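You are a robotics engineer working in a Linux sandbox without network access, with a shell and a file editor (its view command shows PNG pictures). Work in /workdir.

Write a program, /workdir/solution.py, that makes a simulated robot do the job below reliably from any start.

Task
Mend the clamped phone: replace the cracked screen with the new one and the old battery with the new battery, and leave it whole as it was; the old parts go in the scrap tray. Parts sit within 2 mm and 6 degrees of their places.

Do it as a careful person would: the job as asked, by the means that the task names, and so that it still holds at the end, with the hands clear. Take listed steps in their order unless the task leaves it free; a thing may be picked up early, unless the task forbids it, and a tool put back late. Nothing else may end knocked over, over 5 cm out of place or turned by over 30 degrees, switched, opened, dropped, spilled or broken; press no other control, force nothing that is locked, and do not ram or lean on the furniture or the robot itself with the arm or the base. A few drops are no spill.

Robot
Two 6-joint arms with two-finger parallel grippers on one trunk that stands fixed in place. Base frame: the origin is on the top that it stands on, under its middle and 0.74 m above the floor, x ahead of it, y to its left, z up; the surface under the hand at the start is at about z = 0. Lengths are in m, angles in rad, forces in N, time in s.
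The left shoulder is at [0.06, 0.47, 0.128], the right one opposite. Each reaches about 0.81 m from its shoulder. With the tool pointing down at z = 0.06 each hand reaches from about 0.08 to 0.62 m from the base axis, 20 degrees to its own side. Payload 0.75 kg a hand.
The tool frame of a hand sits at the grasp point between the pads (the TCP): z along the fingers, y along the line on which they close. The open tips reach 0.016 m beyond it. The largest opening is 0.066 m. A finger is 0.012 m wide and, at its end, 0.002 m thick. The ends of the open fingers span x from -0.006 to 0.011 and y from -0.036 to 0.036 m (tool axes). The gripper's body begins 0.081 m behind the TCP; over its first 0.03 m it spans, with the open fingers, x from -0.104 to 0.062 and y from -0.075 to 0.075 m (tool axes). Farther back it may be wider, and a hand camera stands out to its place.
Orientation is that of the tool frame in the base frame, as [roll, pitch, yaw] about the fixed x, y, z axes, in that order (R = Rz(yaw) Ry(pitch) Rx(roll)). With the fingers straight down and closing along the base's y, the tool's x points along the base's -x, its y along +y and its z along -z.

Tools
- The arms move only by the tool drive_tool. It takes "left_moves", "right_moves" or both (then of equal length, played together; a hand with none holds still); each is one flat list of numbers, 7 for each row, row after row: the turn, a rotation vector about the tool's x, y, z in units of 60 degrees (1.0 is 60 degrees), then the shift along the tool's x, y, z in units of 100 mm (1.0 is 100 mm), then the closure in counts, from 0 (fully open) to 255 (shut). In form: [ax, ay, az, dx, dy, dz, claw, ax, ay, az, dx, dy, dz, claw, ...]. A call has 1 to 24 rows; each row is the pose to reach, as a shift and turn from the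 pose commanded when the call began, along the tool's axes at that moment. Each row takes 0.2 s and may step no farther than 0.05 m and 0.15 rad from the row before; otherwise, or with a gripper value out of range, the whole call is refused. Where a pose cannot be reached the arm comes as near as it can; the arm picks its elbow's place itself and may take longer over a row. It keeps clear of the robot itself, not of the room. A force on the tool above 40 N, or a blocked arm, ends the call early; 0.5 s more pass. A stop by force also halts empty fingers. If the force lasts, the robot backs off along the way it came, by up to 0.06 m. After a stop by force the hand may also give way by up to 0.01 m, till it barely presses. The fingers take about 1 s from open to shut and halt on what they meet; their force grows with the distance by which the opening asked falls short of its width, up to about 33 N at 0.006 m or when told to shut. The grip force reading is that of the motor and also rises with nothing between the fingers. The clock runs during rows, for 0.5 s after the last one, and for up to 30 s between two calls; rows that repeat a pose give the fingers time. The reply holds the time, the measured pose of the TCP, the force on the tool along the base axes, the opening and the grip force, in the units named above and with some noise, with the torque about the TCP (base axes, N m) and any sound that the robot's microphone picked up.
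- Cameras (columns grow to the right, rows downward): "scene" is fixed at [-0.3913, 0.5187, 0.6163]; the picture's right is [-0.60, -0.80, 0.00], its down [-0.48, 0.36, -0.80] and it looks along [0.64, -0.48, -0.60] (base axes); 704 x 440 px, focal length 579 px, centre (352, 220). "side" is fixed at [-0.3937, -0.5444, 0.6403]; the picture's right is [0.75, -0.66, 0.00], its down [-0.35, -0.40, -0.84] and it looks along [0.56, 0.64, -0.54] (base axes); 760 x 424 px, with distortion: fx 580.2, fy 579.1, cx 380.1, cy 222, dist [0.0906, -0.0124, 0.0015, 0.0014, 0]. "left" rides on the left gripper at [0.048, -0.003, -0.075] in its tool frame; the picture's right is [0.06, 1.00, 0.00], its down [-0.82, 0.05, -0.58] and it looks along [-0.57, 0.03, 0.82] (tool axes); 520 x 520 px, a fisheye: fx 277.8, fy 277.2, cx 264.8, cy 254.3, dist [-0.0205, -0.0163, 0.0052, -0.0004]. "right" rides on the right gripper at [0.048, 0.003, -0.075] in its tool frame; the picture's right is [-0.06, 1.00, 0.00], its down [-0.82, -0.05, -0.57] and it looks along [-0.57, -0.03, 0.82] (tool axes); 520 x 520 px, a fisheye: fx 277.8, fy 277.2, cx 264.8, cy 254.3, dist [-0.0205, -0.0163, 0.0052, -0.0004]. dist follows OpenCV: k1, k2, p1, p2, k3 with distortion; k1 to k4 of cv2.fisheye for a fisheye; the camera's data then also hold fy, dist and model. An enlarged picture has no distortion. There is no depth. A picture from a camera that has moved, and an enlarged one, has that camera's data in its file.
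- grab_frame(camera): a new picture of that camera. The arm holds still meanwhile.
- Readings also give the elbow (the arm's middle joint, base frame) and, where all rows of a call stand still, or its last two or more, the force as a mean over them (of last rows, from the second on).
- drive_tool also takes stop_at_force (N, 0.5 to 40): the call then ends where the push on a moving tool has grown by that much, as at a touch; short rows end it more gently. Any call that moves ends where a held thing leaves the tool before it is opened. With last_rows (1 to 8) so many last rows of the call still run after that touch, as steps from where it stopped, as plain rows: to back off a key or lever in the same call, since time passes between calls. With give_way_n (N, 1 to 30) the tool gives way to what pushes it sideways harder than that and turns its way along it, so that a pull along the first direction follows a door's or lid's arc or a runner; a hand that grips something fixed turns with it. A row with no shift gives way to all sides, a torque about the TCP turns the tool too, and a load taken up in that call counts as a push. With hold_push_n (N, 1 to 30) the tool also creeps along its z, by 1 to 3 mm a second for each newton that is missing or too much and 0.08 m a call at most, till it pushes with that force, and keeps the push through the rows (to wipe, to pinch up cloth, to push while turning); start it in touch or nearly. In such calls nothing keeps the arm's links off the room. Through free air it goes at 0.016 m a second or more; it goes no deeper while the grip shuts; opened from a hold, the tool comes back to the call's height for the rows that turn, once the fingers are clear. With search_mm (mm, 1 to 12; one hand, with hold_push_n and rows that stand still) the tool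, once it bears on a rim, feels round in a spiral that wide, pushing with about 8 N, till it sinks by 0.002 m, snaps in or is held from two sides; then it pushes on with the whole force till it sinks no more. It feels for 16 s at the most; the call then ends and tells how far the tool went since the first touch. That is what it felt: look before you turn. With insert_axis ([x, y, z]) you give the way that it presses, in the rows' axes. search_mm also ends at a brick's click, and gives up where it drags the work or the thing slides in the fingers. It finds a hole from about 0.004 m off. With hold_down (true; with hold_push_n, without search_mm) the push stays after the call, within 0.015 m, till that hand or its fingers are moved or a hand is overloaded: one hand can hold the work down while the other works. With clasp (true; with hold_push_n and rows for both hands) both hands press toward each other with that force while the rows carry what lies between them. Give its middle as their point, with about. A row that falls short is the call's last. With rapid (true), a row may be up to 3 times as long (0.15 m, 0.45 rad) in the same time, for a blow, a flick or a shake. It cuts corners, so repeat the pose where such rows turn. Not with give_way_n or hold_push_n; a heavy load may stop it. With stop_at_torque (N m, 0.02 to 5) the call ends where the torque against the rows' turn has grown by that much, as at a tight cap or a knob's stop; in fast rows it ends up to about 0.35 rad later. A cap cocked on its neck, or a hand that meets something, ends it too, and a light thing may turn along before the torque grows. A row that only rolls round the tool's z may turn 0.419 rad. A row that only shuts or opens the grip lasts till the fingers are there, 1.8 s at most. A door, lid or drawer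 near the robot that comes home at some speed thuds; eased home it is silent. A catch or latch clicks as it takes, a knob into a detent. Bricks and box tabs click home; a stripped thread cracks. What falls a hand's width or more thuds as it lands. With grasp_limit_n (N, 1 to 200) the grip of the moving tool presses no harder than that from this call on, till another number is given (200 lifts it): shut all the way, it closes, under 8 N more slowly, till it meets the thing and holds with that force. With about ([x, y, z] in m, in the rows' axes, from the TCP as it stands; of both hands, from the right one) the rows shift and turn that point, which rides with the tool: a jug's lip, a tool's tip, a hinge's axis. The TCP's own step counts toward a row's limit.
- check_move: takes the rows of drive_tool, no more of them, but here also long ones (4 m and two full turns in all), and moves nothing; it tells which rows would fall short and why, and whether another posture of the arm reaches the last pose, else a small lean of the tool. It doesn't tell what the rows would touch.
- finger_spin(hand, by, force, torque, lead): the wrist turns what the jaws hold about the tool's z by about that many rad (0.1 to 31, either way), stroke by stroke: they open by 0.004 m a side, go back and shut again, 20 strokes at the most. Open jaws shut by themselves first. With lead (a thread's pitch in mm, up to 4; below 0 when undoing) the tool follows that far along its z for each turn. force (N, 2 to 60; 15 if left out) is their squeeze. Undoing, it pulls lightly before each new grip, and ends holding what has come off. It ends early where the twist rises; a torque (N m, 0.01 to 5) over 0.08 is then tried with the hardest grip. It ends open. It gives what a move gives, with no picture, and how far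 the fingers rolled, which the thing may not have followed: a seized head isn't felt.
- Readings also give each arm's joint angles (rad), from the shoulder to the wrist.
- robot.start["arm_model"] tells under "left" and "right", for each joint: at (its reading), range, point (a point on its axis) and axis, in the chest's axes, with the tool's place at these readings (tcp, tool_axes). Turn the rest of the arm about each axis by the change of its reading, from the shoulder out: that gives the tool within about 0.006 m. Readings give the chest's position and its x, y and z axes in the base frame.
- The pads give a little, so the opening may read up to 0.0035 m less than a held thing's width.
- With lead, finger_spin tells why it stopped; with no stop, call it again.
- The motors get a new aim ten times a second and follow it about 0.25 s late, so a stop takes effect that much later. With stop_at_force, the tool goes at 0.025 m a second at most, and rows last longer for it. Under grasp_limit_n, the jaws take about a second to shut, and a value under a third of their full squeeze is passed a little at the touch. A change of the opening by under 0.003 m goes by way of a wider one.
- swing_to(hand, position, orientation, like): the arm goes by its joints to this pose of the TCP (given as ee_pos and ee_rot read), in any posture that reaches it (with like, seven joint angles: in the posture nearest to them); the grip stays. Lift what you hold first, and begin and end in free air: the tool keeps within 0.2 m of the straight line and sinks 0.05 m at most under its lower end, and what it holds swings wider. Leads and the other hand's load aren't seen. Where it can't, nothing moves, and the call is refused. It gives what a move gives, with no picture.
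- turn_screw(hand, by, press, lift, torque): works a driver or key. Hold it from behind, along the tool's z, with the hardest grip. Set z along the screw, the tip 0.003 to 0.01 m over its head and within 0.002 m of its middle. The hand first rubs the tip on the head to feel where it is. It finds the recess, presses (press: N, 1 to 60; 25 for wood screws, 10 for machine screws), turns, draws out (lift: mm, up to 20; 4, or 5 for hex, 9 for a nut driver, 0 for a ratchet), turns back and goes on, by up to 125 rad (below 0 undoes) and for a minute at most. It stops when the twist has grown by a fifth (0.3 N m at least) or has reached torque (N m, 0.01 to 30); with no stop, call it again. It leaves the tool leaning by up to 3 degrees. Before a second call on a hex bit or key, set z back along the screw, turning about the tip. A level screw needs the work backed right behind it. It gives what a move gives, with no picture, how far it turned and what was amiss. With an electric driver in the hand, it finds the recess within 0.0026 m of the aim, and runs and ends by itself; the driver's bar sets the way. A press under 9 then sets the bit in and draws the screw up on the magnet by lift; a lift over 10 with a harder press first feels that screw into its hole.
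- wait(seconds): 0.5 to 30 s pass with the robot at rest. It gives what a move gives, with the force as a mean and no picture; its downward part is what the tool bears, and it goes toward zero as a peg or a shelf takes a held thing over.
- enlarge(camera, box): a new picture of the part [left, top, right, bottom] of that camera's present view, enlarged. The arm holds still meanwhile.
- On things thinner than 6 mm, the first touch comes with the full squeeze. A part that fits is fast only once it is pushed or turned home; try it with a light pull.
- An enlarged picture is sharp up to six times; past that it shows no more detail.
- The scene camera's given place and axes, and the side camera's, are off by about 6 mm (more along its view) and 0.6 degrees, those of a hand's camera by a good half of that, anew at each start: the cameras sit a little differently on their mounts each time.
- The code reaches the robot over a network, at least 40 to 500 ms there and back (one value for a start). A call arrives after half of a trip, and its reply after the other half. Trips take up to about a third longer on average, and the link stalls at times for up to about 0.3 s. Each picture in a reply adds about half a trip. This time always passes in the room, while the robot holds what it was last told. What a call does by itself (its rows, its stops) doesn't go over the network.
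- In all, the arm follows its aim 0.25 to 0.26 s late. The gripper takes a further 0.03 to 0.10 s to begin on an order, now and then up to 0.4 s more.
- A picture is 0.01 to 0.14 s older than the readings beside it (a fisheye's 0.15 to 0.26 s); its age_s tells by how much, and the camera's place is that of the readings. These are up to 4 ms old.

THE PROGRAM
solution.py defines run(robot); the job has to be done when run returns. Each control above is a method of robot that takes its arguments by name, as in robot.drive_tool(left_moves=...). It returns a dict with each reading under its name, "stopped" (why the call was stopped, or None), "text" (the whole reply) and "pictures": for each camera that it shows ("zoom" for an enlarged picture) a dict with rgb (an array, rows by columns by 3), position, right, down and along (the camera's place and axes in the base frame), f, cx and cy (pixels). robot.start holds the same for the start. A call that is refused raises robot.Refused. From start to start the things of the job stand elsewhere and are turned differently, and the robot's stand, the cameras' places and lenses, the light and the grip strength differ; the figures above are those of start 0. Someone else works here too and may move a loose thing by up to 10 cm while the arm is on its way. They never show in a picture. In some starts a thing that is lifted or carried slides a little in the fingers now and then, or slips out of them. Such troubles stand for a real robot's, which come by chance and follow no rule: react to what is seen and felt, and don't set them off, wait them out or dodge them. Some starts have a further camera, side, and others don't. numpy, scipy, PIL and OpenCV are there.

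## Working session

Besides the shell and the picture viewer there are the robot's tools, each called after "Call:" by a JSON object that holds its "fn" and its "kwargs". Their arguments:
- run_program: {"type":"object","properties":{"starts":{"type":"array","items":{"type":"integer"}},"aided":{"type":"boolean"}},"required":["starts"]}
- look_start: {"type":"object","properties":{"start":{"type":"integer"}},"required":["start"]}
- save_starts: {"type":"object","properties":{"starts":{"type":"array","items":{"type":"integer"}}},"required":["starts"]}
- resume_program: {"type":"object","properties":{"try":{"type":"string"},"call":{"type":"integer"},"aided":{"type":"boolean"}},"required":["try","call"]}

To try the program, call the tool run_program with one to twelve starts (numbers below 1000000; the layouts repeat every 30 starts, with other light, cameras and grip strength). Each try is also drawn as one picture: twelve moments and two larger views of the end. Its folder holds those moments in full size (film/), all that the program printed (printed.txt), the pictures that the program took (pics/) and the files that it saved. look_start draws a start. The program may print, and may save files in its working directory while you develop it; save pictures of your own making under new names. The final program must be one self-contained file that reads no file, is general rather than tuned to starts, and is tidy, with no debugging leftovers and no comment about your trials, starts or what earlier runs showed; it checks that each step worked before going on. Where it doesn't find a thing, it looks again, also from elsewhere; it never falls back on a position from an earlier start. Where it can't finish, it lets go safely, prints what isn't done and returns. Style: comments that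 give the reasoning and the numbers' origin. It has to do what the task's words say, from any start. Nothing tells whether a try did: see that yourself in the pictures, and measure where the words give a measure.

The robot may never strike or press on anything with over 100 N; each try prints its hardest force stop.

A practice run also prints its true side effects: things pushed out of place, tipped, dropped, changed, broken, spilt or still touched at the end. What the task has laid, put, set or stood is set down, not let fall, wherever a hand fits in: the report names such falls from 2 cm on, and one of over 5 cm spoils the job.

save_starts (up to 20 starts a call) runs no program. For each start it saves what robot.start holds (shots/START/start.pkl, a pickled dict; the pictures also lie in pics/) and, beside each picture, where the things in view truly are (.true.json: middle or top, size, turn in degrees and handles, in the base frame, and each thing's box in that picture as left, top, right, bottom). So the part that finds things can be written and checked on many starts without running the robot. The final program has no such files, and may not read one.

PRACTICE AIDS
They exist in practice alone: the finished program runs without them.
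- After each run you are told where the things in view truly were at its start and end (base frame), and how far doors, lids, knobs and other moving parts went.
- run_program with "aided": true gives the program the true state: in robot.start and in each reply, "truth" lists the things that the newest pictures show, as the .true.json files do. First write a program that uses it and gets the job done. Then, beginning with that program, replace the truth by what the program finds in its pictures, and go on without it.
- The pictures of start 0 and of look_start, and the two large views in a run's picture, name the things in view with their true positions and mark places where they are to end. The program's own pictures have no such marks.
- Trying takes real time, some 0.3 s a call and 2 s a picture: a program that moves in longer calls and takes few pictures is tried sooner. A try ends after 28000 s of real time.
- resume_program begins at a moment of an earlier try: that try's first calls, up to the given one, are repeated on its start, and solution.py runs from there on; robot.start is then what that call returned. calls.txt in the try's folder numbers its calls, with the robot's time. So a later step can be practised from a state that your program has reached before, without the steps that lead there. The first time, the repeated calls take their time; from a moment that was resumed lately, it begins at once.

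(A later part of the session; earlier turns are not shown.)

```bash
cd /workdir; python3 -c "
import json,glob,pickle
for s in range(34):
    seen={}
    for f in glob.glob(f'shots/{s}/pics/*.true.json'):
        for t in json.load(open(f))['things']:
            c=t.get('centre',t.get('top'))
            seen[(t['name'],tuple(c))]=t
    d=pickle.load(open(f'shots/{s}/start.pkl','rb'))
    print(s, list(d['pictures']), d['pictures']['scene']['position'], d['left_ee_pos'], d['right_ee_pos'], d['chest position'])
    for (n,c),t in sorted(seen.items()):
        if n in ('earpiece','key mat','front shell','display window','scrap'): continue
        print('    ',n,c,t['size'],t['yaw'],t.get('tilt'))
" | head -330
```

```text
0 ['scene', 'right', 'left', 'side'] [-0.3913  0.5187  0.6163] [0.3466, 0.2341, 0.2518] [0.3372, -0.0994, 0.2144] [-0.0, 0.0, 0.1281]
     cracked screen (0.243, 0.01, 0.027) [0.132, 0.06, 0.005] -90.0 0
     leaflet (0.57, -0.003, 0.133) [0.42, 0.193, 0.265] -92.0 0
     new battery (0.226, 0.227, 0.014) [0.085, 0.034, 0.004] -90.0 0
     new screen (0.051, 0.234, 0.006) [0.132, 0.06, 0.005] -9.0 2
     parts board (0.184, 0.229, 0.006) [0.17, 0.17, 0.012] -90.0 0
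     parts board (0.273, 0.565, 0.006) [0.17, 0.19, 0.012] -90.0 0
     parts board (0.383, 0.01, 0.006) [0.25, 0.1, 0.012] -90.0 0
     scrap tray (0.268, -0.235, 0.012) [0.18, 0.15, 0.024] -90.0 0
1 ['scene', 'right', 'left', 'side'] [-0.1078 -0.4081  0.8173] [0.2801, 0.2167, 0.3174] [0.3479, -0.046, 0.2136] [-0.0003, 0.0001, 0.128]
     cracked screen (0.243, 0.01, 0.027) [0.132, 0.06, 0.005] -90.0 0
     leaflet (0.566, 0.015, 0.133) [0.42, 0.193, 0.265] -91.0 0
     new battery (0.304, 0.269, 0.014) [0.085, 0.034, 0.004] -92.0 0
     new screen (0.416, 0.3, 0.003) [0.132, 0.06, 0.005] 94.0 0
     parts board (0.262, 0.271, 0.006) [0.17, 0.17, 0.012] -92.0 0
     parts board (0.383, 0.01, 0.006) [0.25, 0.1, 0.012] -90.0 0
     scrap tray (0.268, -0.235, 0.012) [0.18, 0.15, 0.024] -90.0 0
2 ['scene', 'right', 'left', 'side'] [-0.3198 -0.5206  0.6963] [0.3338, 0.1124, 0.2153] [0.3617, -0.2081, 0.2163] [-0.0, -0.0002, 0.128]
     cracked screen (0.193, -0.04, 0.027) [0.132, 0.06, 0.005] -90.0 0
     leaflet (0.5, 0.005, 0.133) [0.42, 0.193, 0.265] -90.0 0
     new battery (0.281, 0.222, 0.014) [0.085, 0.034, 0.004] -89.0 0
     new screen (0.102, 0.219, 0.006) [0.132, 0.06, 0.005] -156.0 2
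     parts board (0.239, 0.223, 0.006) [0.17, 0.17, 0.012] -89.0 0
     parts board (0.333, -0.04, 0.006) [0.25, 0.1, 0.012] -90.0 0
     scrap tray (0.218, -0.285, 0.012) [0.18, 0.15, 0.024] -90.0 0
3 ['scene', 'right', 'left', 'side'] [-0.1205 -0.3536  0.8393] [0.3199, 0.1499, 0.2461] [0.3203, -0.1475, 0.2158] [0.0002, 0.0, 0.1281]
     cracked screen (0.293, 0.01, 0.027) [0.132, 0.06, 0.005] -90.0 0
     leaflet (0.62, 0.007, 0.133) [0.42, 0.193, 0.265] -92.0 0
     new battery (0.35, 0.26, 0.014) [0.085, 0.034, 0.004] -117.0 0
     new screen (0.172, 0.058, 0.003) [0.132, 0.06, 0.005] 156.0 0
     parts board (0.314, 0.28, 0.006) [0.17, 0.17, 0.012] -117.0 0
     parts board (0.433, 0.01, 0.006) [0.25, 0.1, 0.012] -90.0 0
     scrap tray (0.318, -0.235, 0.012) [0.18, 0.15, 0.024] -90.0 0
4 ['scene', 'right', 'left', 'side'] [-0.0204  1.0434  0.7411] [0.2791, 0.2186, 0.3001] [0.2853, -0.0333, 0.2145] [0.0, 0.0001, 0.1279]
     cracked screen (0.293, 0.06, 0.027) [0.132, 0.06, 0.005] -90.0 0
     leaflet (0.608, 0.116, 0.133) [0.42, 0.193, 0.265] -91.0 0
     new battery (0.347, 0.314, 0.014) [0.085, 0.034, 0.004] -101.0 0
     new screen (0.202, 0.262, 0.006) [0.132, 0.06, 0.005] 168.0 3
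     parts board (0.307, 0.323, 0.006) [0.17, 0.17, 0.012] -101.0 0
     parts board (0.433, 0.06, 0.006) [0.25, 0.1, 0.012] -90.0 0
     scrap tray (0.318, -0.185, 0.012) [0.18, 0.15, 0.024] -90.0 0
5 ['scene', 'right', 'left', 'side'] [-0.3384  0.385   0.6321] [0.3296, 0.1262, 0.2155] [0.3574, -0.2156, 0.2161] [-0.0, -0.0, 0.128]
     cracked screen (0.293, -0.04, 0.027) [0.132, 0.06, 0.005] -90.0 0
     leaflet (0.625, -0.04, 0.133) [0.42, 0.193, 0.265] -87.0 0
     new battery (0.258, 0.192, 0.014) [0.085, 0.034, 0.004] -90.0 0
     new screen (0.101, 0.057, 0.005) [0.132, 0.06, 0.005] -99.0 2
     parts board (0.217, 0.194, 0.006) [0.17, 0.17, 0.012] -90.0 0
     parts board (0.323, 0.515, 0.006) [0.17, 0.19, 0.012] -90.0 0
     parts board (0.433, -0.04, 0.006) [0.25, 0.1, 0.012] -90.0 0
     scrap tray (0.318, -0.285, 0.012) [0.18, 0.15, 0.024] -90.0 0
6 ['scene', 'right', 'left', 'side'] [-0.1571  0.5097  0.7868] [0.3417, 0.3077, 0.2792] [0.2863, -0.0157, 0.2138] [0.0001, 0.0, 0.1279]
     cracked screen (0.243, 0.06, 0.027) [0.132, 0.06, 0.005] -90.0 0
     leaflet (0.555, 0.031, 0.133) [0.42, 0.193, 0.265] -91.0 0
     new battery (0.225, 0.257, 0.014) [0.085, 0.034, 0.004] -113.0 0
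     new screen (0.068, 0.24, 0.006) [0.132, 0.06, 0.005] -31.0 4
     parts board (0.186, 0.275, 0.006) [0.17, 0.17, 0.012] -113.0 0
     parts board (0.273, 0.615, 0.006) [0.17, 0.19, 0.012] -90.0 0
     parts board (0.383, 0.06, 0.006) [0.25, 0.1, 0.012] -90.0 0
     scrap tray (0.268, -0.185, 0.012) [0.18, 0.15, 0.024] -90.0 0
7 ['scene', 'right', 'left', 'side'] [ 0.3563 -1.0112  0.7681] [0.3123, 0.1658, 0.2584] [0.3446, -0.0647, 0.2139] [-0.0001, -0.0002, 0.1281]
     cracked screen (0.243, 0.01, 0.027) [0.132, 0.06, 0.005] -90.0 0
     leaflet (0.565, -0.014, 0.133) [0.42, 0.193, 0.265] -93.0 0
     new battery (0.227, 0.228, 0.014) [0.085, 0.034, 0.004] -126.0 0
     new screen (0.392, 0.195, 0.005) [0.132, 0.06, 0.005] 96.0 2
     parts board (0.194, 0.254, 0.006) [0.17, 0.17, 0.012] -126.0 0
     parts board (0.381, 0.011, 0.006) [0.25, 0.1, 0.012] -89.0 0
     scrap tray (0.268, -0.235, 0.012) [0.18, 0.15, 0.024] -90.0 0
8 ['scene', 'right', 'left', 'side'] [0.6222 0.5224 0.6577] [0.2969, 0.1935, 0.3011] [0.3379, -0.0982, 0.2427] [0.0001, -0.0002, 0.128]
     cracked screen (0.293, 0.01, 0.027) [0.132, 0.06, 0.005] -90.0 0
     leaflet (0.603, 0.002, 0.133) [0.42, 0.193, 0.265] -88.0 0
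     new battery (0.342, 0.246, 0.014) [0.085, 0.034, 0.004] -81.0 0
     new screen (0.314, 0.14, 0.009) [0.132, 0.06, 0.005] 13.0 2
     parts board (0.3, 0.24, 0.006) [0.17, 0.17, 0.012] -81.0 0
     parts board (0.433, 0.01, 0.006) [0.25, 0.1, 0.012] -90.0 0
     scrap tray (0.318, -0.235, 0.012) [0.18, 0.15, 0.024] -90.0 0
9 ['scene', 'right', 'left', 'side'] [-0.3226  0.4947  0.5605] [0.3313, 0.2545, 0.217] [0.3466, -0.058, 0.2142] [0.0002, -0.0002, 0.1281]
     cracked screen (0.193, 0.01, 0.027) [0.132, 0.06, 0.005] -90.0 0
     leaflet (0.518, -0.028, 0.133) [0.42, 0.193, 0.265] -91.0 0
     new battery (0.298, 0.263, 0.014) [0.085, 0.034, 0.004] -106.0 0
     new screen (0.232, 0.18, 0.006) [0.132, 0.06, 0.005] 164.0 6
     parts board (0.223, 0.565, 0.006) [0.17, 0.19, 0.012] -90.0 0
     parts board (0.258, 0.276, 0.006) [0.17, 0.17, 0.012] -106.0 0
     parts board (0.333, 0.01, 0.006) [0.25, 0.1, 0.012] -90.0 0
     scrap tray (0.218, -0.235, 0.012) [0.18, 0.15, 0.024] -90.0 0
     small display (0.161, 0.61, 0.014) [0.041, 0.035, 0.004] -90.0 0
10 ['scene', 'right', 'left', 'side'] [-0.1319  0.5806  1.1072] [0.384, 0.2732, 0.2165] [0.2736, -0.0908, 0.2757] [-0.0, -0.0001, 0.1279]
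     cracked screen (0.193, 0.01, 0.027) [0.132, 0.06, 0.005] -90.0 0
     leaflet (0.52, -0.01, 0.133) [0.42, 0.193, 0.265] -89.0 0
     new battery (0.292, 0.239, 0.014) [0.085, 0.034, 0.004] -94.0 0
     new screen (0.18, 0.138, 0.01) [0.132, 0.06, 0.005] 29.0 6
     parts board (0.223, 0.565, 0.006) [0.17, 0.19, 0.012] -90.0 0
     parts board (0.251, 0.243, 0.006) [0.17, 0.17, 0.012] -94.0 0
     parts board (0.333, 0.01, 0.006) [0.25, 0.1, 0.012] -90.0 0
     scrap tray (0.218, -0.235, 0.012) [0.18, 0.15, 0.024] -90.0 0
11 ['scene', 'right', 'left', 'side'] [-0.6548 -0.7949  1.2162] [0.353, 0.4472, 0.287] [0.2862, 0.0086, 0.2137] [0.0002, 0.0001, 0.128]
     cracked screen (0.193, 0.06, 0.027) [0.132, 0.06, 0.005] -90.0 0
     leaflet (0.467, 0.82, 0.133) [0.42, 0.193, 0.265] -90.0 0
     leaflet (0.516, 0.088, 0.133) [0.42, 0.193, 0.265] -95.0 0
     new battery (0.314, 0.317, 0.014) [0.085, 0.034, 0.004] -86.0 0
     new screen (0.25, 0.408, 0.007) [0.132, 0.06, 0.005] 10.0 6
     parts board (0.223, 0.615, 0.006) [0.17, 0.19, 0.012] -90.0 0
     parts board (0.272, 0.315, 0.006) [0.17, 0.17, 0.012] -86.0 0
     parts board (0.333, 0.06, 0.006) [0.25, 0.1, 0.012] -90.0 0
     scrap tray (0.218, -0.185, 0.012) [0.18, 0.15, 0.024] -90.0 0
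     small display (0.161, 0.66, 0.014) [0.041, 0.035, 0.004] -90.0 0
12 ['scene', 'right', 'left', 'side'] [-0.185   0.5448  0.7139] [0.3584, 0.214, 0.2162] [0.3456, -0.0632, 0.214] [-0.0001, -0.0, 0.128]
     cracked screen (0.193, 0.01, 0.027) [0.132, 0.06, 0.005] -90.0 0
     leaflet (0.507, -0.063, 0.133) [0.42, 0.193, 0.265] -88.0 0
     new battery (0.228, 0.268, 0.014) [0.085, 0.034, 0.004] -81.0 0
     new screen (0.087, 0.178, 0.006) [0.132, 0.06, 0.005] -95.0 4
     parts board (0.187, 0.263, 0.006) [0.17, 0.17, 0.012] -81.0 0
     parts board (0.223, 0.565, 0.006) [0.17, 0.19, 0.012] -90.0 0
     parts board (0.333, 0.01, 0.006) [0.25, 0.1, 0.012] -90.0 0
     scrap tray (0.218, -0.235, 0.012) [0.18, 0.15, 0.024] -90.0 0
13 ['scene', 'right', 'left', 'side'] [-0.2762  0.6257  0.5788] [0.4071, 0.2858, 0.2162] [0.2865, -0.0087, 0.2137] [0.0001, 0.0001, 0.1281]
     cracked screen (0.293, 0.06, 0.027) [0.132, 0.06, 0.005] -90.0 0
     leaflet (0.617, 0.164, 0.133) [0.42, 0.193, 0.265] -92.0 0
     new battery (0.311, 0.278, 0.014) [0.085, 0.034, 0.004] -81.0 0
     new screen (0.164, 0.285, 0.006) [0.132, 0.06, 0.005] -80.0 5
     parts board (0.269, 0.272, 0.006) [0.17, 0.17, 0.012] -81.0 0
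     parts board (0.323, 0.615, 0.006) [0.17, 0.19, 0.012] -90.0 0
     parts board (0.433, 0.06, 0.006) [0.25, 0.1, 0.012] -90.0 0
     scrap tray (0.318, -0.185, 0.012) [0.18, 0.15, 0.024] -90.0 0
     small display (0.261, 0.66, 0.014) [0.041, 0.035, 0.004] -90.0 0
14 ['scene', 'right', 'left', 'side'] [-0.205   0.5375  1.0643] [0.3285, 0.129, 0.2156] [0.306, -0.1772, 0.2853] [0.0001, -0.0001, 0.128]
     cracked screen (0.293, -0.04, 0.027) [0.132, 0.06, 0.005] -90.0 0
     leaflet (0.612, -0.115, 0.133) [0.42, 0.193, 0.265] -93.0 0
     new battery (0.28, 0.205, 0.014) [0.085, 0.034, 0.004] -74.0 0
     new screen (0.226, -0.024, 0.007) [0.132, 0.06, 0.005] 76.0 6
     parts board (0.239, 0.195, 0.006) [0.17, 0.17, 0.012] -74.0 0
     parts board (0.323, 0.515, 0.006) [0.17, 0.19, 0.012] -90.0 0
     parts board (0.433, -0.04, 0.006) [0.25, 0.1, 0.012] -90.0 0
     scrap tray (0.318, -0.285, 0.012) [0.18, 0.15, 0.024] -90.0 0
15 ['scene', 'right', 'left', 'side'] [-0.2516  0.4913  0.6203] [0.3144, 0.1623, 0.267] [0.3179, -0.1517, 0.2158] [0.0002, 0.0001, 0.1281]
     cracked screen (0.293, 0.01, 0.027) [0.132, 0.06, 0.005] -90.0 0
     leaflet (0.622, 0.045, 0.133) [0.42, 0.193, 0.265] -90.0 0
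     new battery (0.377, 0.252, 0.014) [0.085, 0.034, 0.004] -95.0 0
     new screen (0.176, 0.039, 0.003) [0.132, 0.06, 0.005] -132.0 0
     parts board (0.336, 0.258, 0.006) [0.17, 0.17, 0.012] -95.0 0
     parts board (0.433, 0.01, 0.006) [0.25, 0.1, 0.012] -90.0 0
     scrap tray (0.318, -0.235, 0.012) [0.18, 0.15, 0.024] -90.0 0
16 ['scene', 'right', 'left', 'side'] [0.1119 0.7292 0.5785] [0.2829, 0.2128, 0.2846] [0.3431, -0.0753, 0.2141] [-0.0001, -0.0001, 0.128]
     cracked screen (0.293, 0.06, 0.027) [0.132, 0.06, 0.005] -90.0 0
     leaflet (0.623, 0.091, 0.133) [0.42, 0.193, 0.265] -91.0 0
     new battery (0.313, 0.303, 0.014) [0.085, 0.034, 0.004] -87.0 0
     new screen (0.45, 0.292, 0.003) [0.132, 0.06, 0.005] -72.0 0
     parts board (0.271, 0.302, 0.006) [0.17, 0.17, 0.012] -87.0 0
     parts board (0.433, 0.06, 0.006) [0.25, 0.1, 0.012] -90.0 0
     scrap tray (0.318, -0.185, 0.012) [0.18, 0.15, 0.024] -90.0 0
17 ['scene', 'right', 'left', 'side'] [-0.3172  0.6333  0.6541] [0.324, 0.3156, 0.2741] [0.3951, -0.4701, 0.2023] [0.0002, -0.0, 0.1278]
     cracked screen (0.193, 0.06, 0.027) [0.132, 0.06, 0.005] -90.0 0
     leaflet (0.518, 0.103, 0.133) [0.42, 0.193, 0.265] -89.0 0
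     new battery (0.183, 0.292, 0.014) [0.085, 0.034, 0.004] -91.0 0
     new screen (0.016, 0.235, 0.005) [0.132, 0.06, 0.005] -106.0 3
     parts board (0.141, 0.294, 0.006) [0.17, 0.17, 0.012] -91.0 0
     parts board (0.223, 0.615, 0.006) [0.17, 0.19, 0.012] -90.0 0
     parts board (0.333, 0.06, 0.006) [0.25, 0.1, 0.012] -90.0 0
     scrap tray (0.218, -0.185, 0.012) [0.18, 0.15, 0.024] -90.0 0
18 ['scene', 'right', 'left', 'side'] [-0.1926  0.4486  0.7546] [0.3276, 0.2595, 0.242] [0.2846, -0.0427, 0.257] [0.0001, 0.0001, 0.128]
     cracked screen (0.293, 0.06, 0.027) [0.132, 0.06, 0.005] -90.0 0
     leaflet (0.61, 0.02, 0.133) [0.42, 0.193, 0.265] -93.0 0
     new battery (0.299, 0.273, 0.014) [0.085, 0.034, 0.004] -84.0 0
     new screen (0.137, 0.078, 0.003) [0.132, 0.06, 0.005] -69.0 0
     parts board (0.257, 0.271, 0.006) [0.17, 0.17, 0.012] -84.0 0
     parts board (0.323, 0.615, 0.006) [0.17, 0.19, 0.012] -90.0 0
     parts board (0.433, 0.06, 0.006) [0.25, 0.1, 0.012] -90.0 0
     scrap tray (0.318, -0.185, 0.012) [0.18, 0.15, 0.024] -90.0 0
19 ['scene', 'right', 'left', 'side'] [-0.2983 -0.4625  0.6515] [0.337, 0.3775, 0.3037] [0.3478, -0.046, 0.2141] [0.0001, 0.0, 0.128]
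     cracked screen (0.243, 0.06, 0.027) [0.132, 0.06, 0.005] -90.0 0
     leaflet (0.572, 0.19, 0.133) [0.42, 0.193, 0.265] -88.0 0
     new battery (0.349, 0.343, 0.014) [0.085, 0.034, 0.004] -62.0 0
     new screen (0.136, 0.241, 0.003) [0.132, 0.06, 0.005] -96.0 0
     parts board (0.273, 0.615, 0.006) [0.17, 0.19, 0.012] -90.0 0
     parts board (0.312, 0.324, 0.006) [0.17, 0.17, 0.012] -62.0 0
     parts board (0.383, 0.06, 0.006) [0.25, 0.1, 0.012] -90.0 0
     scrap tray (0.268, -0.185, 0.012) [0.18, 0.15, 0.024] -90.0 0
     small display (0.211, 0.66, 0.014) [0.041, 0.035, 0.004] -90.0 0
20 ['scene', 'right', 'left', 'side'] [-0.4169 -0.7633  0.8392] [0.3387, 0.2454, 0.2489] [0.3423, -0.0787, 0.2149] [0.0, -0.0, 0.1281]
     cracked screen (0.293, 0.06, 0.027) [0.132, 0.06, 0.005] -90.0 0
     leaflet (0.614, 0.095, 0.133) [0.42, 0.193, 0.265] -88.0 0
     new battery (0.26, 0.268, 0.014) [0.085, 0.034, 0.004] -83.0 0
     new screen (0.115, 0.145, 0.006) [0.132, 0.06, 0.005] -94.0 4
     parts board (0.218, 0.265, 0.006) [0.17, 0.17, 0.012] -83.0 0
     parts board (0.323, 0.615, 0.006) [0.17, 0.19, 0.012] -90.0 0
     parts board (0.433, 0.06, 0.006) [0.25, 0.1, 0.012] -90.0 0
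     scrap tray (0.318, -0.185, 0.012) [0.18, 0.15, 0.024] -90.0 0
21 ['scene', 'right', 'left', 'side'] [ 0.0155 -0.4704  0.8427] [0.3106, 0.1694, 0.2806] [0.3123, -0.1633, 0.2166] [-0.0001, -0.0, 0.1281]
     cracked screen (0.243, 0.01, 0.027) [0.132, 0.06, 0.005] -90.0 0
     leaflet (0.564, -0.081, 0.133) [0.42, 0.193, 0.265] -91.0 0
     new battery (0.328, 0.254, 0.014) [0.085, 0.034, 0.004] -111.0 0
     new screen (0.119, -0.052, 0.003) [0.132, 0.06, 0.005] -110.0 0
     parts board (0.29, 0.27, 0.006) [0.17, 0.17, 0.012] -111.0 0
     parts board (0.383, 0.01, 0.006) [0.25, 0.1, 0.012] -90.0 0
     scrap tray (0.268, -0.235, 0.012) [0.18, 0.15, 0.024] -90.0 0
22 ['scene', 'right', 'left', 'side'] [-0.7951 -1.4866  1.311 ] [0.3384, 0.0982, 0.2148] [0.3134, -0.1628, 0.2164] [-0.0001, -0.0, 0.128]
     cracked screen (0.293, -0.04, 0.027) [0.132, 0.06, 0.005] -90.0 0
     leaflet (0.614, 0.076, 0.133) [0.42, 0.193, 0.265] -87.0 0
     new battery (0.341, 0.202, 0.014) [0.085, 0.034, 0.004] -89.0 0
     new screen (0.207, 0.121, 0.006) [0.132, 0.06, 0.005] -13.0 4
     parts board (0.299, 0.202, 0.006) [0.17, 0.17, 0.012] -89.0 0
     parts board (0.433, -0.04, 0.006) [0.25, 0.1, 0.012] -90.0 0
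     scrap tray (0.318, -0.285, 0.012) [0.18, 0.15, 0.024] -90.0 0
23 ['scene', 'right', 'left', 'side'] [-0.1936  0.5484  0.7729] [0.4289, 0.3604, 0.216] [0.2855, -0.0384, 0.2595] [0.0001, -0.0002, 0.1281]
     cracked screen (0.243, 0.06, 0.027) [0.132, 0.06, 0.005] -90.0 0
     leaflet (0.559, 0.112, 0.133) [0.42, 0.193, 0.265] -90.0 0
     new battery (0.267, 0.297, 0.014) [0.085, 0.034, 0.004] -93.0 0
     new screen (0.103, 0.197, 0.006) [0.132, 0.06, 0.005] -163.0 2
     parts board (0.225, 0.301, 0.006) [0.17, 0.17, 0.012] -93.0 0
     parts board (0.273, 0.615, 0.006) [0.17, 0.19, 0.012] -90.0 0
     parts board (0.383, 0.06, 0.006) [0.25, 0.1, 0.012] -90.0 0
     scrap tray (0.268, -0.185, 0.012) [0.18, 0.15, 0.024] -90.0 0
     small display (0.211, 0.66, 0.014) [0.041, 0.035, 0.004] -90.0 0
24 ['scene', 'right', 'left', 'side'] [-0.2513  0.4668  0.6844] [0.3246, 0.1394, 0.2155] [0.2737, -0.0887, 0.2576] [0.0001, -0.0001, 0.128]
     cracked screen (0.243, 0.01, 0.027) [0.132, 0.06, 0.005] -90.0 0
     leaflet (0.565, -0.03, 0.133) [0.42, 0.193, 0.265] -86.0 0
     new battery (0.238, 0.256, 0.014) [0.085, 0.034, 0.004] -76.0 0
     new screen (0.141, -0.014, 0.006) [0.132, 0.06, 0.005] 7.0 3
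     parts board (0.197, 0.248, 0.006) [0.17, 0.17, 0.012] -76.0 0
     parts board (0.383, 0.01, 0.006) [0.25, 0.1, 0.012] -90.0 0
     scrap tray (0.268, -0.235, 0.012) [0.18, 0.15, 0.024] -90.0 0
25 ['scene', 'right', 'left', 'side'] [-0.1749  0.4421  0.6269] [0.3136, 0.1638, 0.2427] [0.2786, -0.072, 0.256] [-0.0001, -0.0, 0.128]
     cracked screen (0.293, 0.01, 0.027) [0.132, 0.06, 0.005] -90.0 0
     leaflet (0.628, -0.017, 0.133) [0.42, 0.193, 0.265] -91.0 0
     new battery (0.408, 0.235, 0.014) [0.085, 0.034, 0.004] -102.0 0
     new screen (0.469, 0.167, 0.008) [0.132, 0.06, 0.005] -97.0 0
     parts board (0.367, 0.245, 0.006) [0.17, 0.17, 0.012] -102.0 0
     parts board (0.429, 0.003, 0.006) [0.25, 0.1, 0.012] -102.0 0
     scrap tray (0.318, -0.235, 0.012) [0.18, 0.15, 0.024] -90.0 0
26 ['scene', 'right', 'left', 'side'] [-0.5329  1.0966  0.966 ] [0.3203, 0.1487, 0.215] [0.3203, -0.1474, 0.2463] [0.0001, -0.0, 0.1279]
     cracked screen (0.293, -0.04, 0.027) [0.132, 0.06, 0.005] -90.0 0
     leaflet (0.61, -0.06, 0.133) [0.42, 0.193, 0.265] -93.0 0
     new battery (0.373, 0.238, 0.014) [0.085, 0.034, 0.004] -86.0 0
     new screen (0.197, 0.156, 0.005) [0.132, 0.06, 0.005] -140.0 2
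     parts board (0.323, 0.515, 0.006) [0.17, 0.19, 0.012] -90.0 0
     parts board (0.331, 0.236, 0.006) [0.17, 0.17, 0.012] -86.0 0
     parts board (0.433, -0.04, 0.006) [0.25, 0.1, 0.012] -90.0 0
     scrap tray (0.318, -0.285, 0.012) [0.18, 0.15, 0.024] -90.0 0
27 ['scene', 'right', 'left', 'side'] [-0.2807  0.471   0.7061] [0.3422, 0.2406, 0.2163] [0.3474, -0.0559, 0.2141] [0.0, 0.0001, 0.128]
     cracked screen (0.193, 0.06, 0.027) [0.132, 0.06, 0.005] -90.0 0
     leaflet (0.522, 0.117, 0.133) [0.42, 0.193, 0.265] -89.0 0
     new battery (0.188, 0.256, 0.014) [0.085, 0.034, 0.004] -82.0 0
     new screen (0.131, -0.009, 0.006) [0.132, 0.06, 0.005] -82.0 7
     parts board (0.147, 0.252, 0.006) [0.17, 0.17, 0.012] -82.0 0
     parts board (0.333, 0.06, 0.006) [0.25, 0.1, 0.012] -90.0 0
     scrap tray (0.218, -0.185, 0.012) [0.18, 0.15, 0.024] -90.0 0
28 ['scene', 'right', 'left', 'side'] [0.0674 0.433  0.8609] [0.3259, 0.1348, 0.2154] [0.3168, -0.1545, 0.216] [-0.0001, 0.0002, 0.128]
     cracked screen (0.293, -0.04, 0.027) [0.132, 0.06, 0.005] -90.0 0
     leaflet (0.613, 0.0, 0.133) [0.42, 0.193, 0.265] -94.0 0
     new battery (0.39, 0.23, 0.014) [0.085, 0.034, 0.004] -87.0 0
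     new screen (0.105, 0.065, 0.003) [0.132, 0.06, 0.005] -99.0 0
     parts board (0.323, 0.515, 0.006) [0.17, 0.19, 0.012] -90.0 0
     parts board (0.348, 0.229, 0.006) [0.17, 0.17, 0.012] -87.0 0
     parts board (0.433, -0.04, 0.006) [0.25, 0.1, 0.012] -90.0 0
     scrap tray (0.318, -0.285, 0.012) [0.18, 0.15, 0.024] -90.0 0
29 ['scene', 'right', 'left', 'side'] [-0.1961 -0.5015  0.7603] [0.331, 0.1225, 0.215] [0.3114, -0.1673, 0.2883] [-0.0001, 0.0, 0.1279]
     cracked screen (0.293, -0.04, 0.027) [0.132, 0.06, 0.005] -90.0 0
     leaflet (0.622, -0.015, 0.133) [0.42, 0.193, 0.265] -87.0 0
     new battery (0.415, 0.212, 0.014) [0.085, 0.034, 0.004] -106.0 0
     new screen (0.125, 0.03, 0.003) [0.132, 0.06, 0.005] -121.0 0
     parts board (0.323, 0.515, 0.006) [0.17, 0.19, 0.012] -90.0 0
     parts board (0.375, 0.224, 0.006) [0.17, 0.17, 0.012] -106.0 0
     parts board (0.433, -0.04, 0.006) [0.25, 0.1, 0.012] -90.0 0
     scrap tray (0.318, -0.285, 0.012) [0.18, 0.15, 0.024] -90.0 0
30 ['scene', 'right', 'left', 'side'] [-0.2583  0.6325  0.6015] [0.2834, 0.2127, 0.2947] [0.3332, -0.1124, 0.215] [0.0001, -0.0, 0.1281]
     cracked screen (0.243, 0.01, 0.027) [0.132, 0.06, 0.005] -90.0 0
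     leaflet (0.57, -0.003, 0.133) [0.42, 0.193, 0.265] -92.0 0
     new battery (0.226, 0.227, 0.014) [0.085, 0.034, 0.004] -90.0 0
     new screen (0.051, 0.234, 0.006) [0.132, 0.06, 0.005] -9.0 2
     parts board (0.184, 0.229, 0.006) [0.17, 0.17, 0.012] -90.0 0
     parts board (0.383, 0.01, 0.006) [0.25, 0.1, 0.012] -90.0 0
     scrap tray (0.268, -0.235, 0.012) [0.18, 0.15, 0.024] -90.0 0
31 ['scene', 'right', 'left', 'side'] [-0.6996 -0.8281  1.1535] [0.2794, 0.2176, 0.3066] [0.2845, -0.0383, 0.245] [-0.0002, 0.0003, 0.1279]
     cracked screen (0.243, 0.01, 0.027) [0.132, 0.06, 0.005] -90.0 0
     leaflet (0.566, 0.015, 0.133) [0.42, 0.193, 0.265] -91.0 0
     new battery (0.304, 0.269, 0.014) [0.085, 0.034, 0.004] -92.0 0
     new screen (0.415, 0.3, 0.003) [0.132, 0.06, 0.005] 94.0 0
     parts board (0.262, 0.271, 0.006) [0.17, 0.17, 0.012] -92.0 0
     parts board (0.383, 0.01, 0.006) [0.25, 0.1, 0.012] -90.0 0
     scrap tray (0.268, -0.235, 0.012) [0.18, 0.15, 0.024] -90.0 0
32 ['scene', 'right', 'left', 'side'] [-0.1927  0.5142  0.6992] [0.3224, 0.1433, 0.2157] [0.327, -0.1314, 0.2153] [-0.0, 0.0003, 0.1281]
     cracked screen (0.193, -0.04, 0.027) [0.132, 0.06, 0.005] -90.0 0
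     leaflet (0.5, 0.005, 0.133) [0.42, 0.193, 0.265] -90.0 0
     new battery (0.281, 0.222, 0.014) [0.085, 0.034, 0.004] -89.0 0
     new screen (0.102, 0.219, 0.006) [0.132, 0.06, 0.005] -156.0 2
     parts board (0.223, 0.515, 0.006) [0.17, 0.19, 0.012] -90.0 0
     parts board (0.239, 0.223, 0.006) [0.17, 0.17, 0.012] -89.0 0
     parts board (0.333, -0.04, 0.006) [0.25, 0.1, 0.012] -90.0 0
     scrap tray (0.218, -0.285, 0.012) [0.18, 0.15, 0.024] -90.0 0
33 ['scene', 'right', 'left', 'side'] [-0.3171 -0.4833  0.5831] [0.3247, 0.1387, 0.2161] [0.3262, -0.135, 0.2643] [-0.0002, 0.0, 0.128]
     cracked screen (0.293, 0.01, 0.027) [0.132, 0.06, 0.005] -90.0 0
     leaflet (0.62, 0.007, 0.133) [0.42, 0.193, 0.265] -92.0 0
     new battery (0.35, 0.26, 0.014) [0.085, 0.034, 0.004] -117.0 0
     new screen (0.172, 0.058, 0.003) [0.132, 0.06, 0.005] 156.0 0
     parts board (0.314, 0.28, 0.006) [0.17, 0.17, 0.012] -117.0 0
     parts board (0.433, 0.01, 0.006) [0.25, 0.1, 0.012] -90.0 0
     scrap tray (0.318, -0.235, 0.012) [0.18, 0.15, 0.024] -90.0 0
```

```bash
mkdir -p /workdir/dev && cd /workdir && cat > solution.py <<'EOF'
import numpy as np
from scipy.spatial.transform import Rotation as Rot
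def run(robot):
    r=robot.enlarge(camera="scene", box=[140,0,380,200])
    print(r['text']); print({k:v for k,v in r['pictures']['zoom'].items() if k!='rgb'}, r['pictures']['zoom']['rgb'].shape)
    for b in ([160,40,270,130],[250,0,380,110],[170,110,300,200],[280,80,390,170],[295,185,425,260],[220,245,320,335],[270,300,380,400],[245,150,390,230]):
        robot.enlarge(camera="scene", box=b)
    for b in ([380,225,510,310],[560,170,690,270],[460,130,580,230]):
        robot.enlarge(camera="side", box=b)
    for b in ([180,230,330,340],[180,340,300,460],[270,340,390,460],[250,0,450,100],[240,110,460,220]):
        r=robot.enlarge(camera="right", box=b)
    print(r['text']); print({k:v for k,v in r['pictures']['zoom'].items() if k!='rgb'}, r['pictures']['zoom']['rgb'].shape)
    for b in ([130,330,230,430],[140,220,240,320],[210,0,330,70]):
        r=robot.enlarge(camera="left", box=b)
    r=robot.drive_tool(left_moves=[0,0,0,0,0,-0.1,0])
    print(r['text']); print(r.keys(), r['pictures'].keys())
EOF
```

```text
(no output)
```

Call:
{"fn": "run_program", "kwargs": {"starts": [0], "aided": true}}

```text
start 0: the program ran to its end; ended at 5 s after 21 calls; force stops 0; side effects: none; picture: runs/004_start0/film.png
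truly, at the start (base frame, m): new battery middle [0.226, 0.227, 0.014], turned -90.0 degrees; new screen middle [0.051, 0.234, 0.006], turned -9.0 degrees; cracked screen middle [0.243, 0.01, 0.027], turned -90.0 degrees; scrap top [0.268, -0.235, 0.004], turned -90.0 degrees; parts board middle [0.383, 0.01, 0.006], turned -90.0 degrees; scrap tray middle [0.268, -0.235, 0.012], turned -90.0 degrees; leaflet middle [0.57, -0.003, 0.133], turned -92.0 degrees; parts board middle [0.184, 0.229, 0.006], turned -90.0 degrees; earpiece middle [0.275, 0.52, 0.007], turned -90.0 degrees; key mat middle [0.211, 0.525, 0.015], turned -90.0 degrees; front shell middle [0.336, 0.565, 0.011], turned -90.0 degrees; parts board middle [0.273, 0.565, 0.006], turned -90.0 degrees; display window middle [0.275, 0.605, 0.013], turned -90.0 degrees
truly, at the end (base frame, m): new battery middle [0.226, 0.227, 0.014], turned -90.0 degrees; new screen middle [0.051, 0.234, 0.006], turned -9.0 degrees; cracked screen middle [0.243, 0.01, 0.027], turned -90.0 degrees; scrap top [0.268, -0.235, 0.004], turned -90.0 degrees; parts board middle [0.383, 0.01, 0.006], turned -90.0 degrees; scrap tray middle [0.268, -0.235, 0.012], turned -90.0 degrees; leaflet middle [0.57, -0.003, 0.133], turned -92.0 degrees; parts board middle [0.184, 0.229, 0.006], turned -90.0 degrees; earpiece middle [0.275, 0.52, 0.007], turned -90.0 degrees; key mat middle [0.211, 0.525, 0.015], turned -90.0 degrees; front shell middle [0.336, 0.565, 0.011], turned -90.0 degrees; parts board middle [0.273, 0.565, 0.006], turned -90.0 degrees
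2.20 times; it has an f, cx and cy of its own
{'position': array([-0.3913,  0.5187,  0.6163]), 'right': array([-0.5985, -0.8011,  0.    ]), 'down': array([-0.4778,  0.3569, -0.8027]), 'along': array([ 0.6431, -0.4804, -0.5964]), 'f': 1274.5, 'cx': 554.4, 'cy': 484.0, 'age_s': 0.051} (440, 704, 3)
1.69 times; it has an f, cx and cy of its own
{'position': array([ 0.2909, -0.0949,  0.2888]), 'right': array([ 0.05  ,  0.9986, -0.0193]), 'down': array([ 0.8252, -0.0304,  0.564 ]), 'along': array([ 0.5626, -0.044 , -0.8255]), 'f': 470.8, 'cx': 46.6, 'cy': 464.3, 'age_s': 0.239} (520, 520, 3)
time_s: 5.0
left_ee_pos: [0.3453, 0.235, 0.2607]
left_ee_rot: [3.128, -0.017, 3.14]
left_contact_force: [-3.7, 3.3, -3.0]
left_wrist_torque: [-0.04, -0.03, 0.02]
left_opening: 0.0659
left_grasp_force: 0.0
left_joint angles: [0.688, 0.058, 0.0, 1.393, 0.002, 1.716, 0.686]
left_elbow: [0.1168, 0.4201, 0.4243]
right_ee_pos: [0.3373, -0.0993, 0.2142]
right_ee_rot: [-3.124, -0.013, -3.131]
right_contact_force: [0.6, 1.8, 0.7]
right_wrist_torque: [-0.05, 0.05, 0.0]
right_opening: 0.0662
right_grasp_force: 0.2
right_joint angles: [0.929, 0.389, 0.0, 1.077, 0.002, 1.696, 0.916]
right_elbow: [0.1595, -0.3359, 0.384]
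left joints allow a turn about the tool's z of: [3.665, -2.269]
chest position: [-0.0, 0.0, 0.1281]
chest axes: [[1.0, 0.0, 0.0], [0.0, 1.0, 0.0], [0.0, 0.0, 1.0]]
dict_keys(['stopped', 'text', 'time_s', 'left_ee_pos', 'left_ee_rot', 'left_contact_force', 'left_wrist_torque', 'left_opening', 'left_grasp_force', 'left_joint angles', 'left_elbow', 'right_ee_pos', 'right_ee_rot', 'right_contact_force', 'right_wrist_torque', 'right_opening', 'right_grasp_force', 'right_joint angles', 'right_elbow', "left joints allow a turn about the tool's z of", 'chest position', 'chest axes', 'truth', 'pictures']) dict_keys([])
```

```bash
cd /workdir; ls -R runs/004_start0; cat runs/004_start0/calls.txt; cat runs/004_start0/printed.txt | head -30
```

```text
runs/004_start0:
calls.txt
film
film.png
pics
printed.txt
solution.py

runs/004_start0/film:
00_0s.png
01_0s.png
02_0s.png
03_0s.png
04_0s.png
05_0s.png
06_5s.png
07_5s.png
08_5s.png
09_5s.png
10_5s.png
11_5s.png

runs/004_start0/pics:
000_left.json
000_left.png
000_right.json
000_right.png
000_scene.json
000_scene.png
000_side.json
000_side.png
001_zoom.json
001_zoom.png
002_zoom.json
002_zoom.png
003_zoom.json
003_zoom.png
004_zoom.json
004_zoom.png
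005_zoom.json
005_zoom.png
006_zoom.json
006_zoom.png
007_zoom.json
007_zoom.png
008_zoom.json
008_zoom.png
009_zoom.json
009_zoom.png
010_zoom.json
010_zoom.png
011_zoom.json
011_zoom.png
012_zoom.json
012_zoom.png
013_zoom.json
013_zoom.png
014_zoom.json
014_zoom.png
015_zoom.json
015_zoom.png
016_zoom.json
016_zoom.png
017_zoom.json
017_zoom.png
018_zoom.json
018_zoom.png
019_zoom.json
019_zoom.png
020_zoom.json
020_zoom.png
1 0.1 s enlarge
2 0.3 s enlarge
3 0.6 s enlarge
4 0.8 s enlarge
5 1.0 s enlarge
6 1.2 s enlarge
7 1.4 s enlarge
8 1.6 s enlarge
9 1.8 s enlarge
10 2.0 s enlarge
11 2.2 s enlarge
12 2.4 s enlarge
13 2.6 s enlarge
14 2.8 s enlarge
15 3.0 s enlarge
16 3.2 s enlarge
17 3.4 s enlarge
18 3.6 s enlarge
19 3.8 s enlarge
20 4.0 s enlarge
21 5.0 s drive_tool
2.20 times; it has an f, cx and cy of its own
{'position': array([-0.3913,  0.5187,  0.6163]), 'right': array([-0.5985, -0.8011,  0.    ]), 'down': array([-0.4778,  0.3569, -0.8027]), 'along': array([ 0.6431, -0.4804, -0.5964]), 'f': 1274.5, 'cx': 554.4, 'cy': 484.0, 'age_s': 0.051} (440, 704, 3)
1.69 times; it has an f, cx and cy of its own
{'position': array([ 0.2909, -0.0949,  0.2888]), 'right': array([ 0.05  ,  0.9986, -0.0193]), 'down': array([ 0.8252, -0.0304,  0.564 ]), 'along': array([ 0.5626, -0.044 , -0.8255]), 'f': 470.8, 'cx': 46.6, 'cy': 464.3, 'age_s': 0.239} (520, 520, 3)
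time_s: 5.0
left_ee_pos: [0.3453, 0.235, 0.2607]
left_ee_rot: [3.128, -0.017, 3.14]
left_contact_force: [-3.7, 3.3, -3.0]
left_wrist_torque: [-0.04, -0.03, 0.02]
left_opening: 0.0659
left_grasp_force: 0.0
left_joint angles: [0.688, 0.058, 0.0, 1.393, 0.002, 1.716, 0.686]
left_elbow: [0.1168, 0.4201, 0.4243]
right_ee_pos: [0.3373, -0.0993, 0.2142]
right_ee_rot: [-3.124, -0.013, -3.131]
right_contact_force: [0.6, 1.8, 0.7]
right_wrist_torque: [-0.05, 0.05, 0.0]
right_opening: 0.0662
right_grasp_force: 0.2
right_joint angles: [0.929, 0.389, 0.0, 1.077, 0.002, 1.696, 0.916]
right_elbow: [0.1595, -0.3359, 0.384]
left joints allow a turn about the tool's z of: [3.665, -2.269]
chest position: [-0.0, 0.0, 0.1281]
chest axes: [[1.0, 0.0, 0.0], [0.0, 1.0, 0.0], [0.0, 0.0, 1.0]]
dict_keys(['stopped', 'text', 'time_s', 'left_ee_pos', 'left_ee_rot', 'left_contact_force', 'left_wrist_torque', 'left_opening', 'left_grasp_force', 'left_joint angles', 'left_elbow', 'right_ee_pos', 'right_ee_rot', 'right_contact_force', 'right_wrist_torque', 'right_opening', 'right_grasp_force', 'right_joint angles', 'right_elbow', "left joints allow a turn about the tool's z of", 'chest position', 'chest axes', 'truth', 'pictures']) dict_keys([])
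```

```bash
cd /workdir; cat > dev/mont.py <<'EOF'
import sys, cv2, numpy as np
def mont(files,out,cols=2,w=None,labels=True):
    ims=[cv2.imread(f) if isinstance(f,str) else f for f in files]
    if w: ims=[cv2.resize(i,(w,int(i.shape[0]*w/i.shape[1])),interpolation=cv2.INTER_AREA if w<i.shape[1] else cv2.INTER_CUBIC) for i in ims]
    H=max(i.shape[0] for i in ims);W=max(i.shape[1] for i in ims)
    rows=(len(ims)+cols-1)//cols
    o=np.zeros((rows*H,cols*W,3),np.uint8)
    for k,i in enumerate(ims):
        y,x=k//cols*H,k%cols*W
        o[y:y+i.shape[0],x:x+i.shape[1]]=i
        if labels and isinstance(files[k],str): cv2.putText(o,'/'.join(files[k].split('/')[-3::2]),(x+3,y+14),0,0.45,(0,255,255),1)
    cv2.imwrite(out,o)
if __name__=='__main__':
    mont(sys.argv[4:],sys.argv[1],int(sys.argv[2]),int(sys.argv[3]) or None)
EOF
P=runs/004_start0/pics; python3 dev/mont.py dev/m1.png 2 0 $P/00{1,2,3,4,5,6}_zoom.png;  python3 dev/mont.py dev/m2.png 2 0 $P/0{07,08,09,10,11,12}_zoom.png; python3 dev/mont.py dev/m3.png 3 0 $P/0{13,14,15,16,17,18,19,20}_zoom.png
```

```text
(no output)
```

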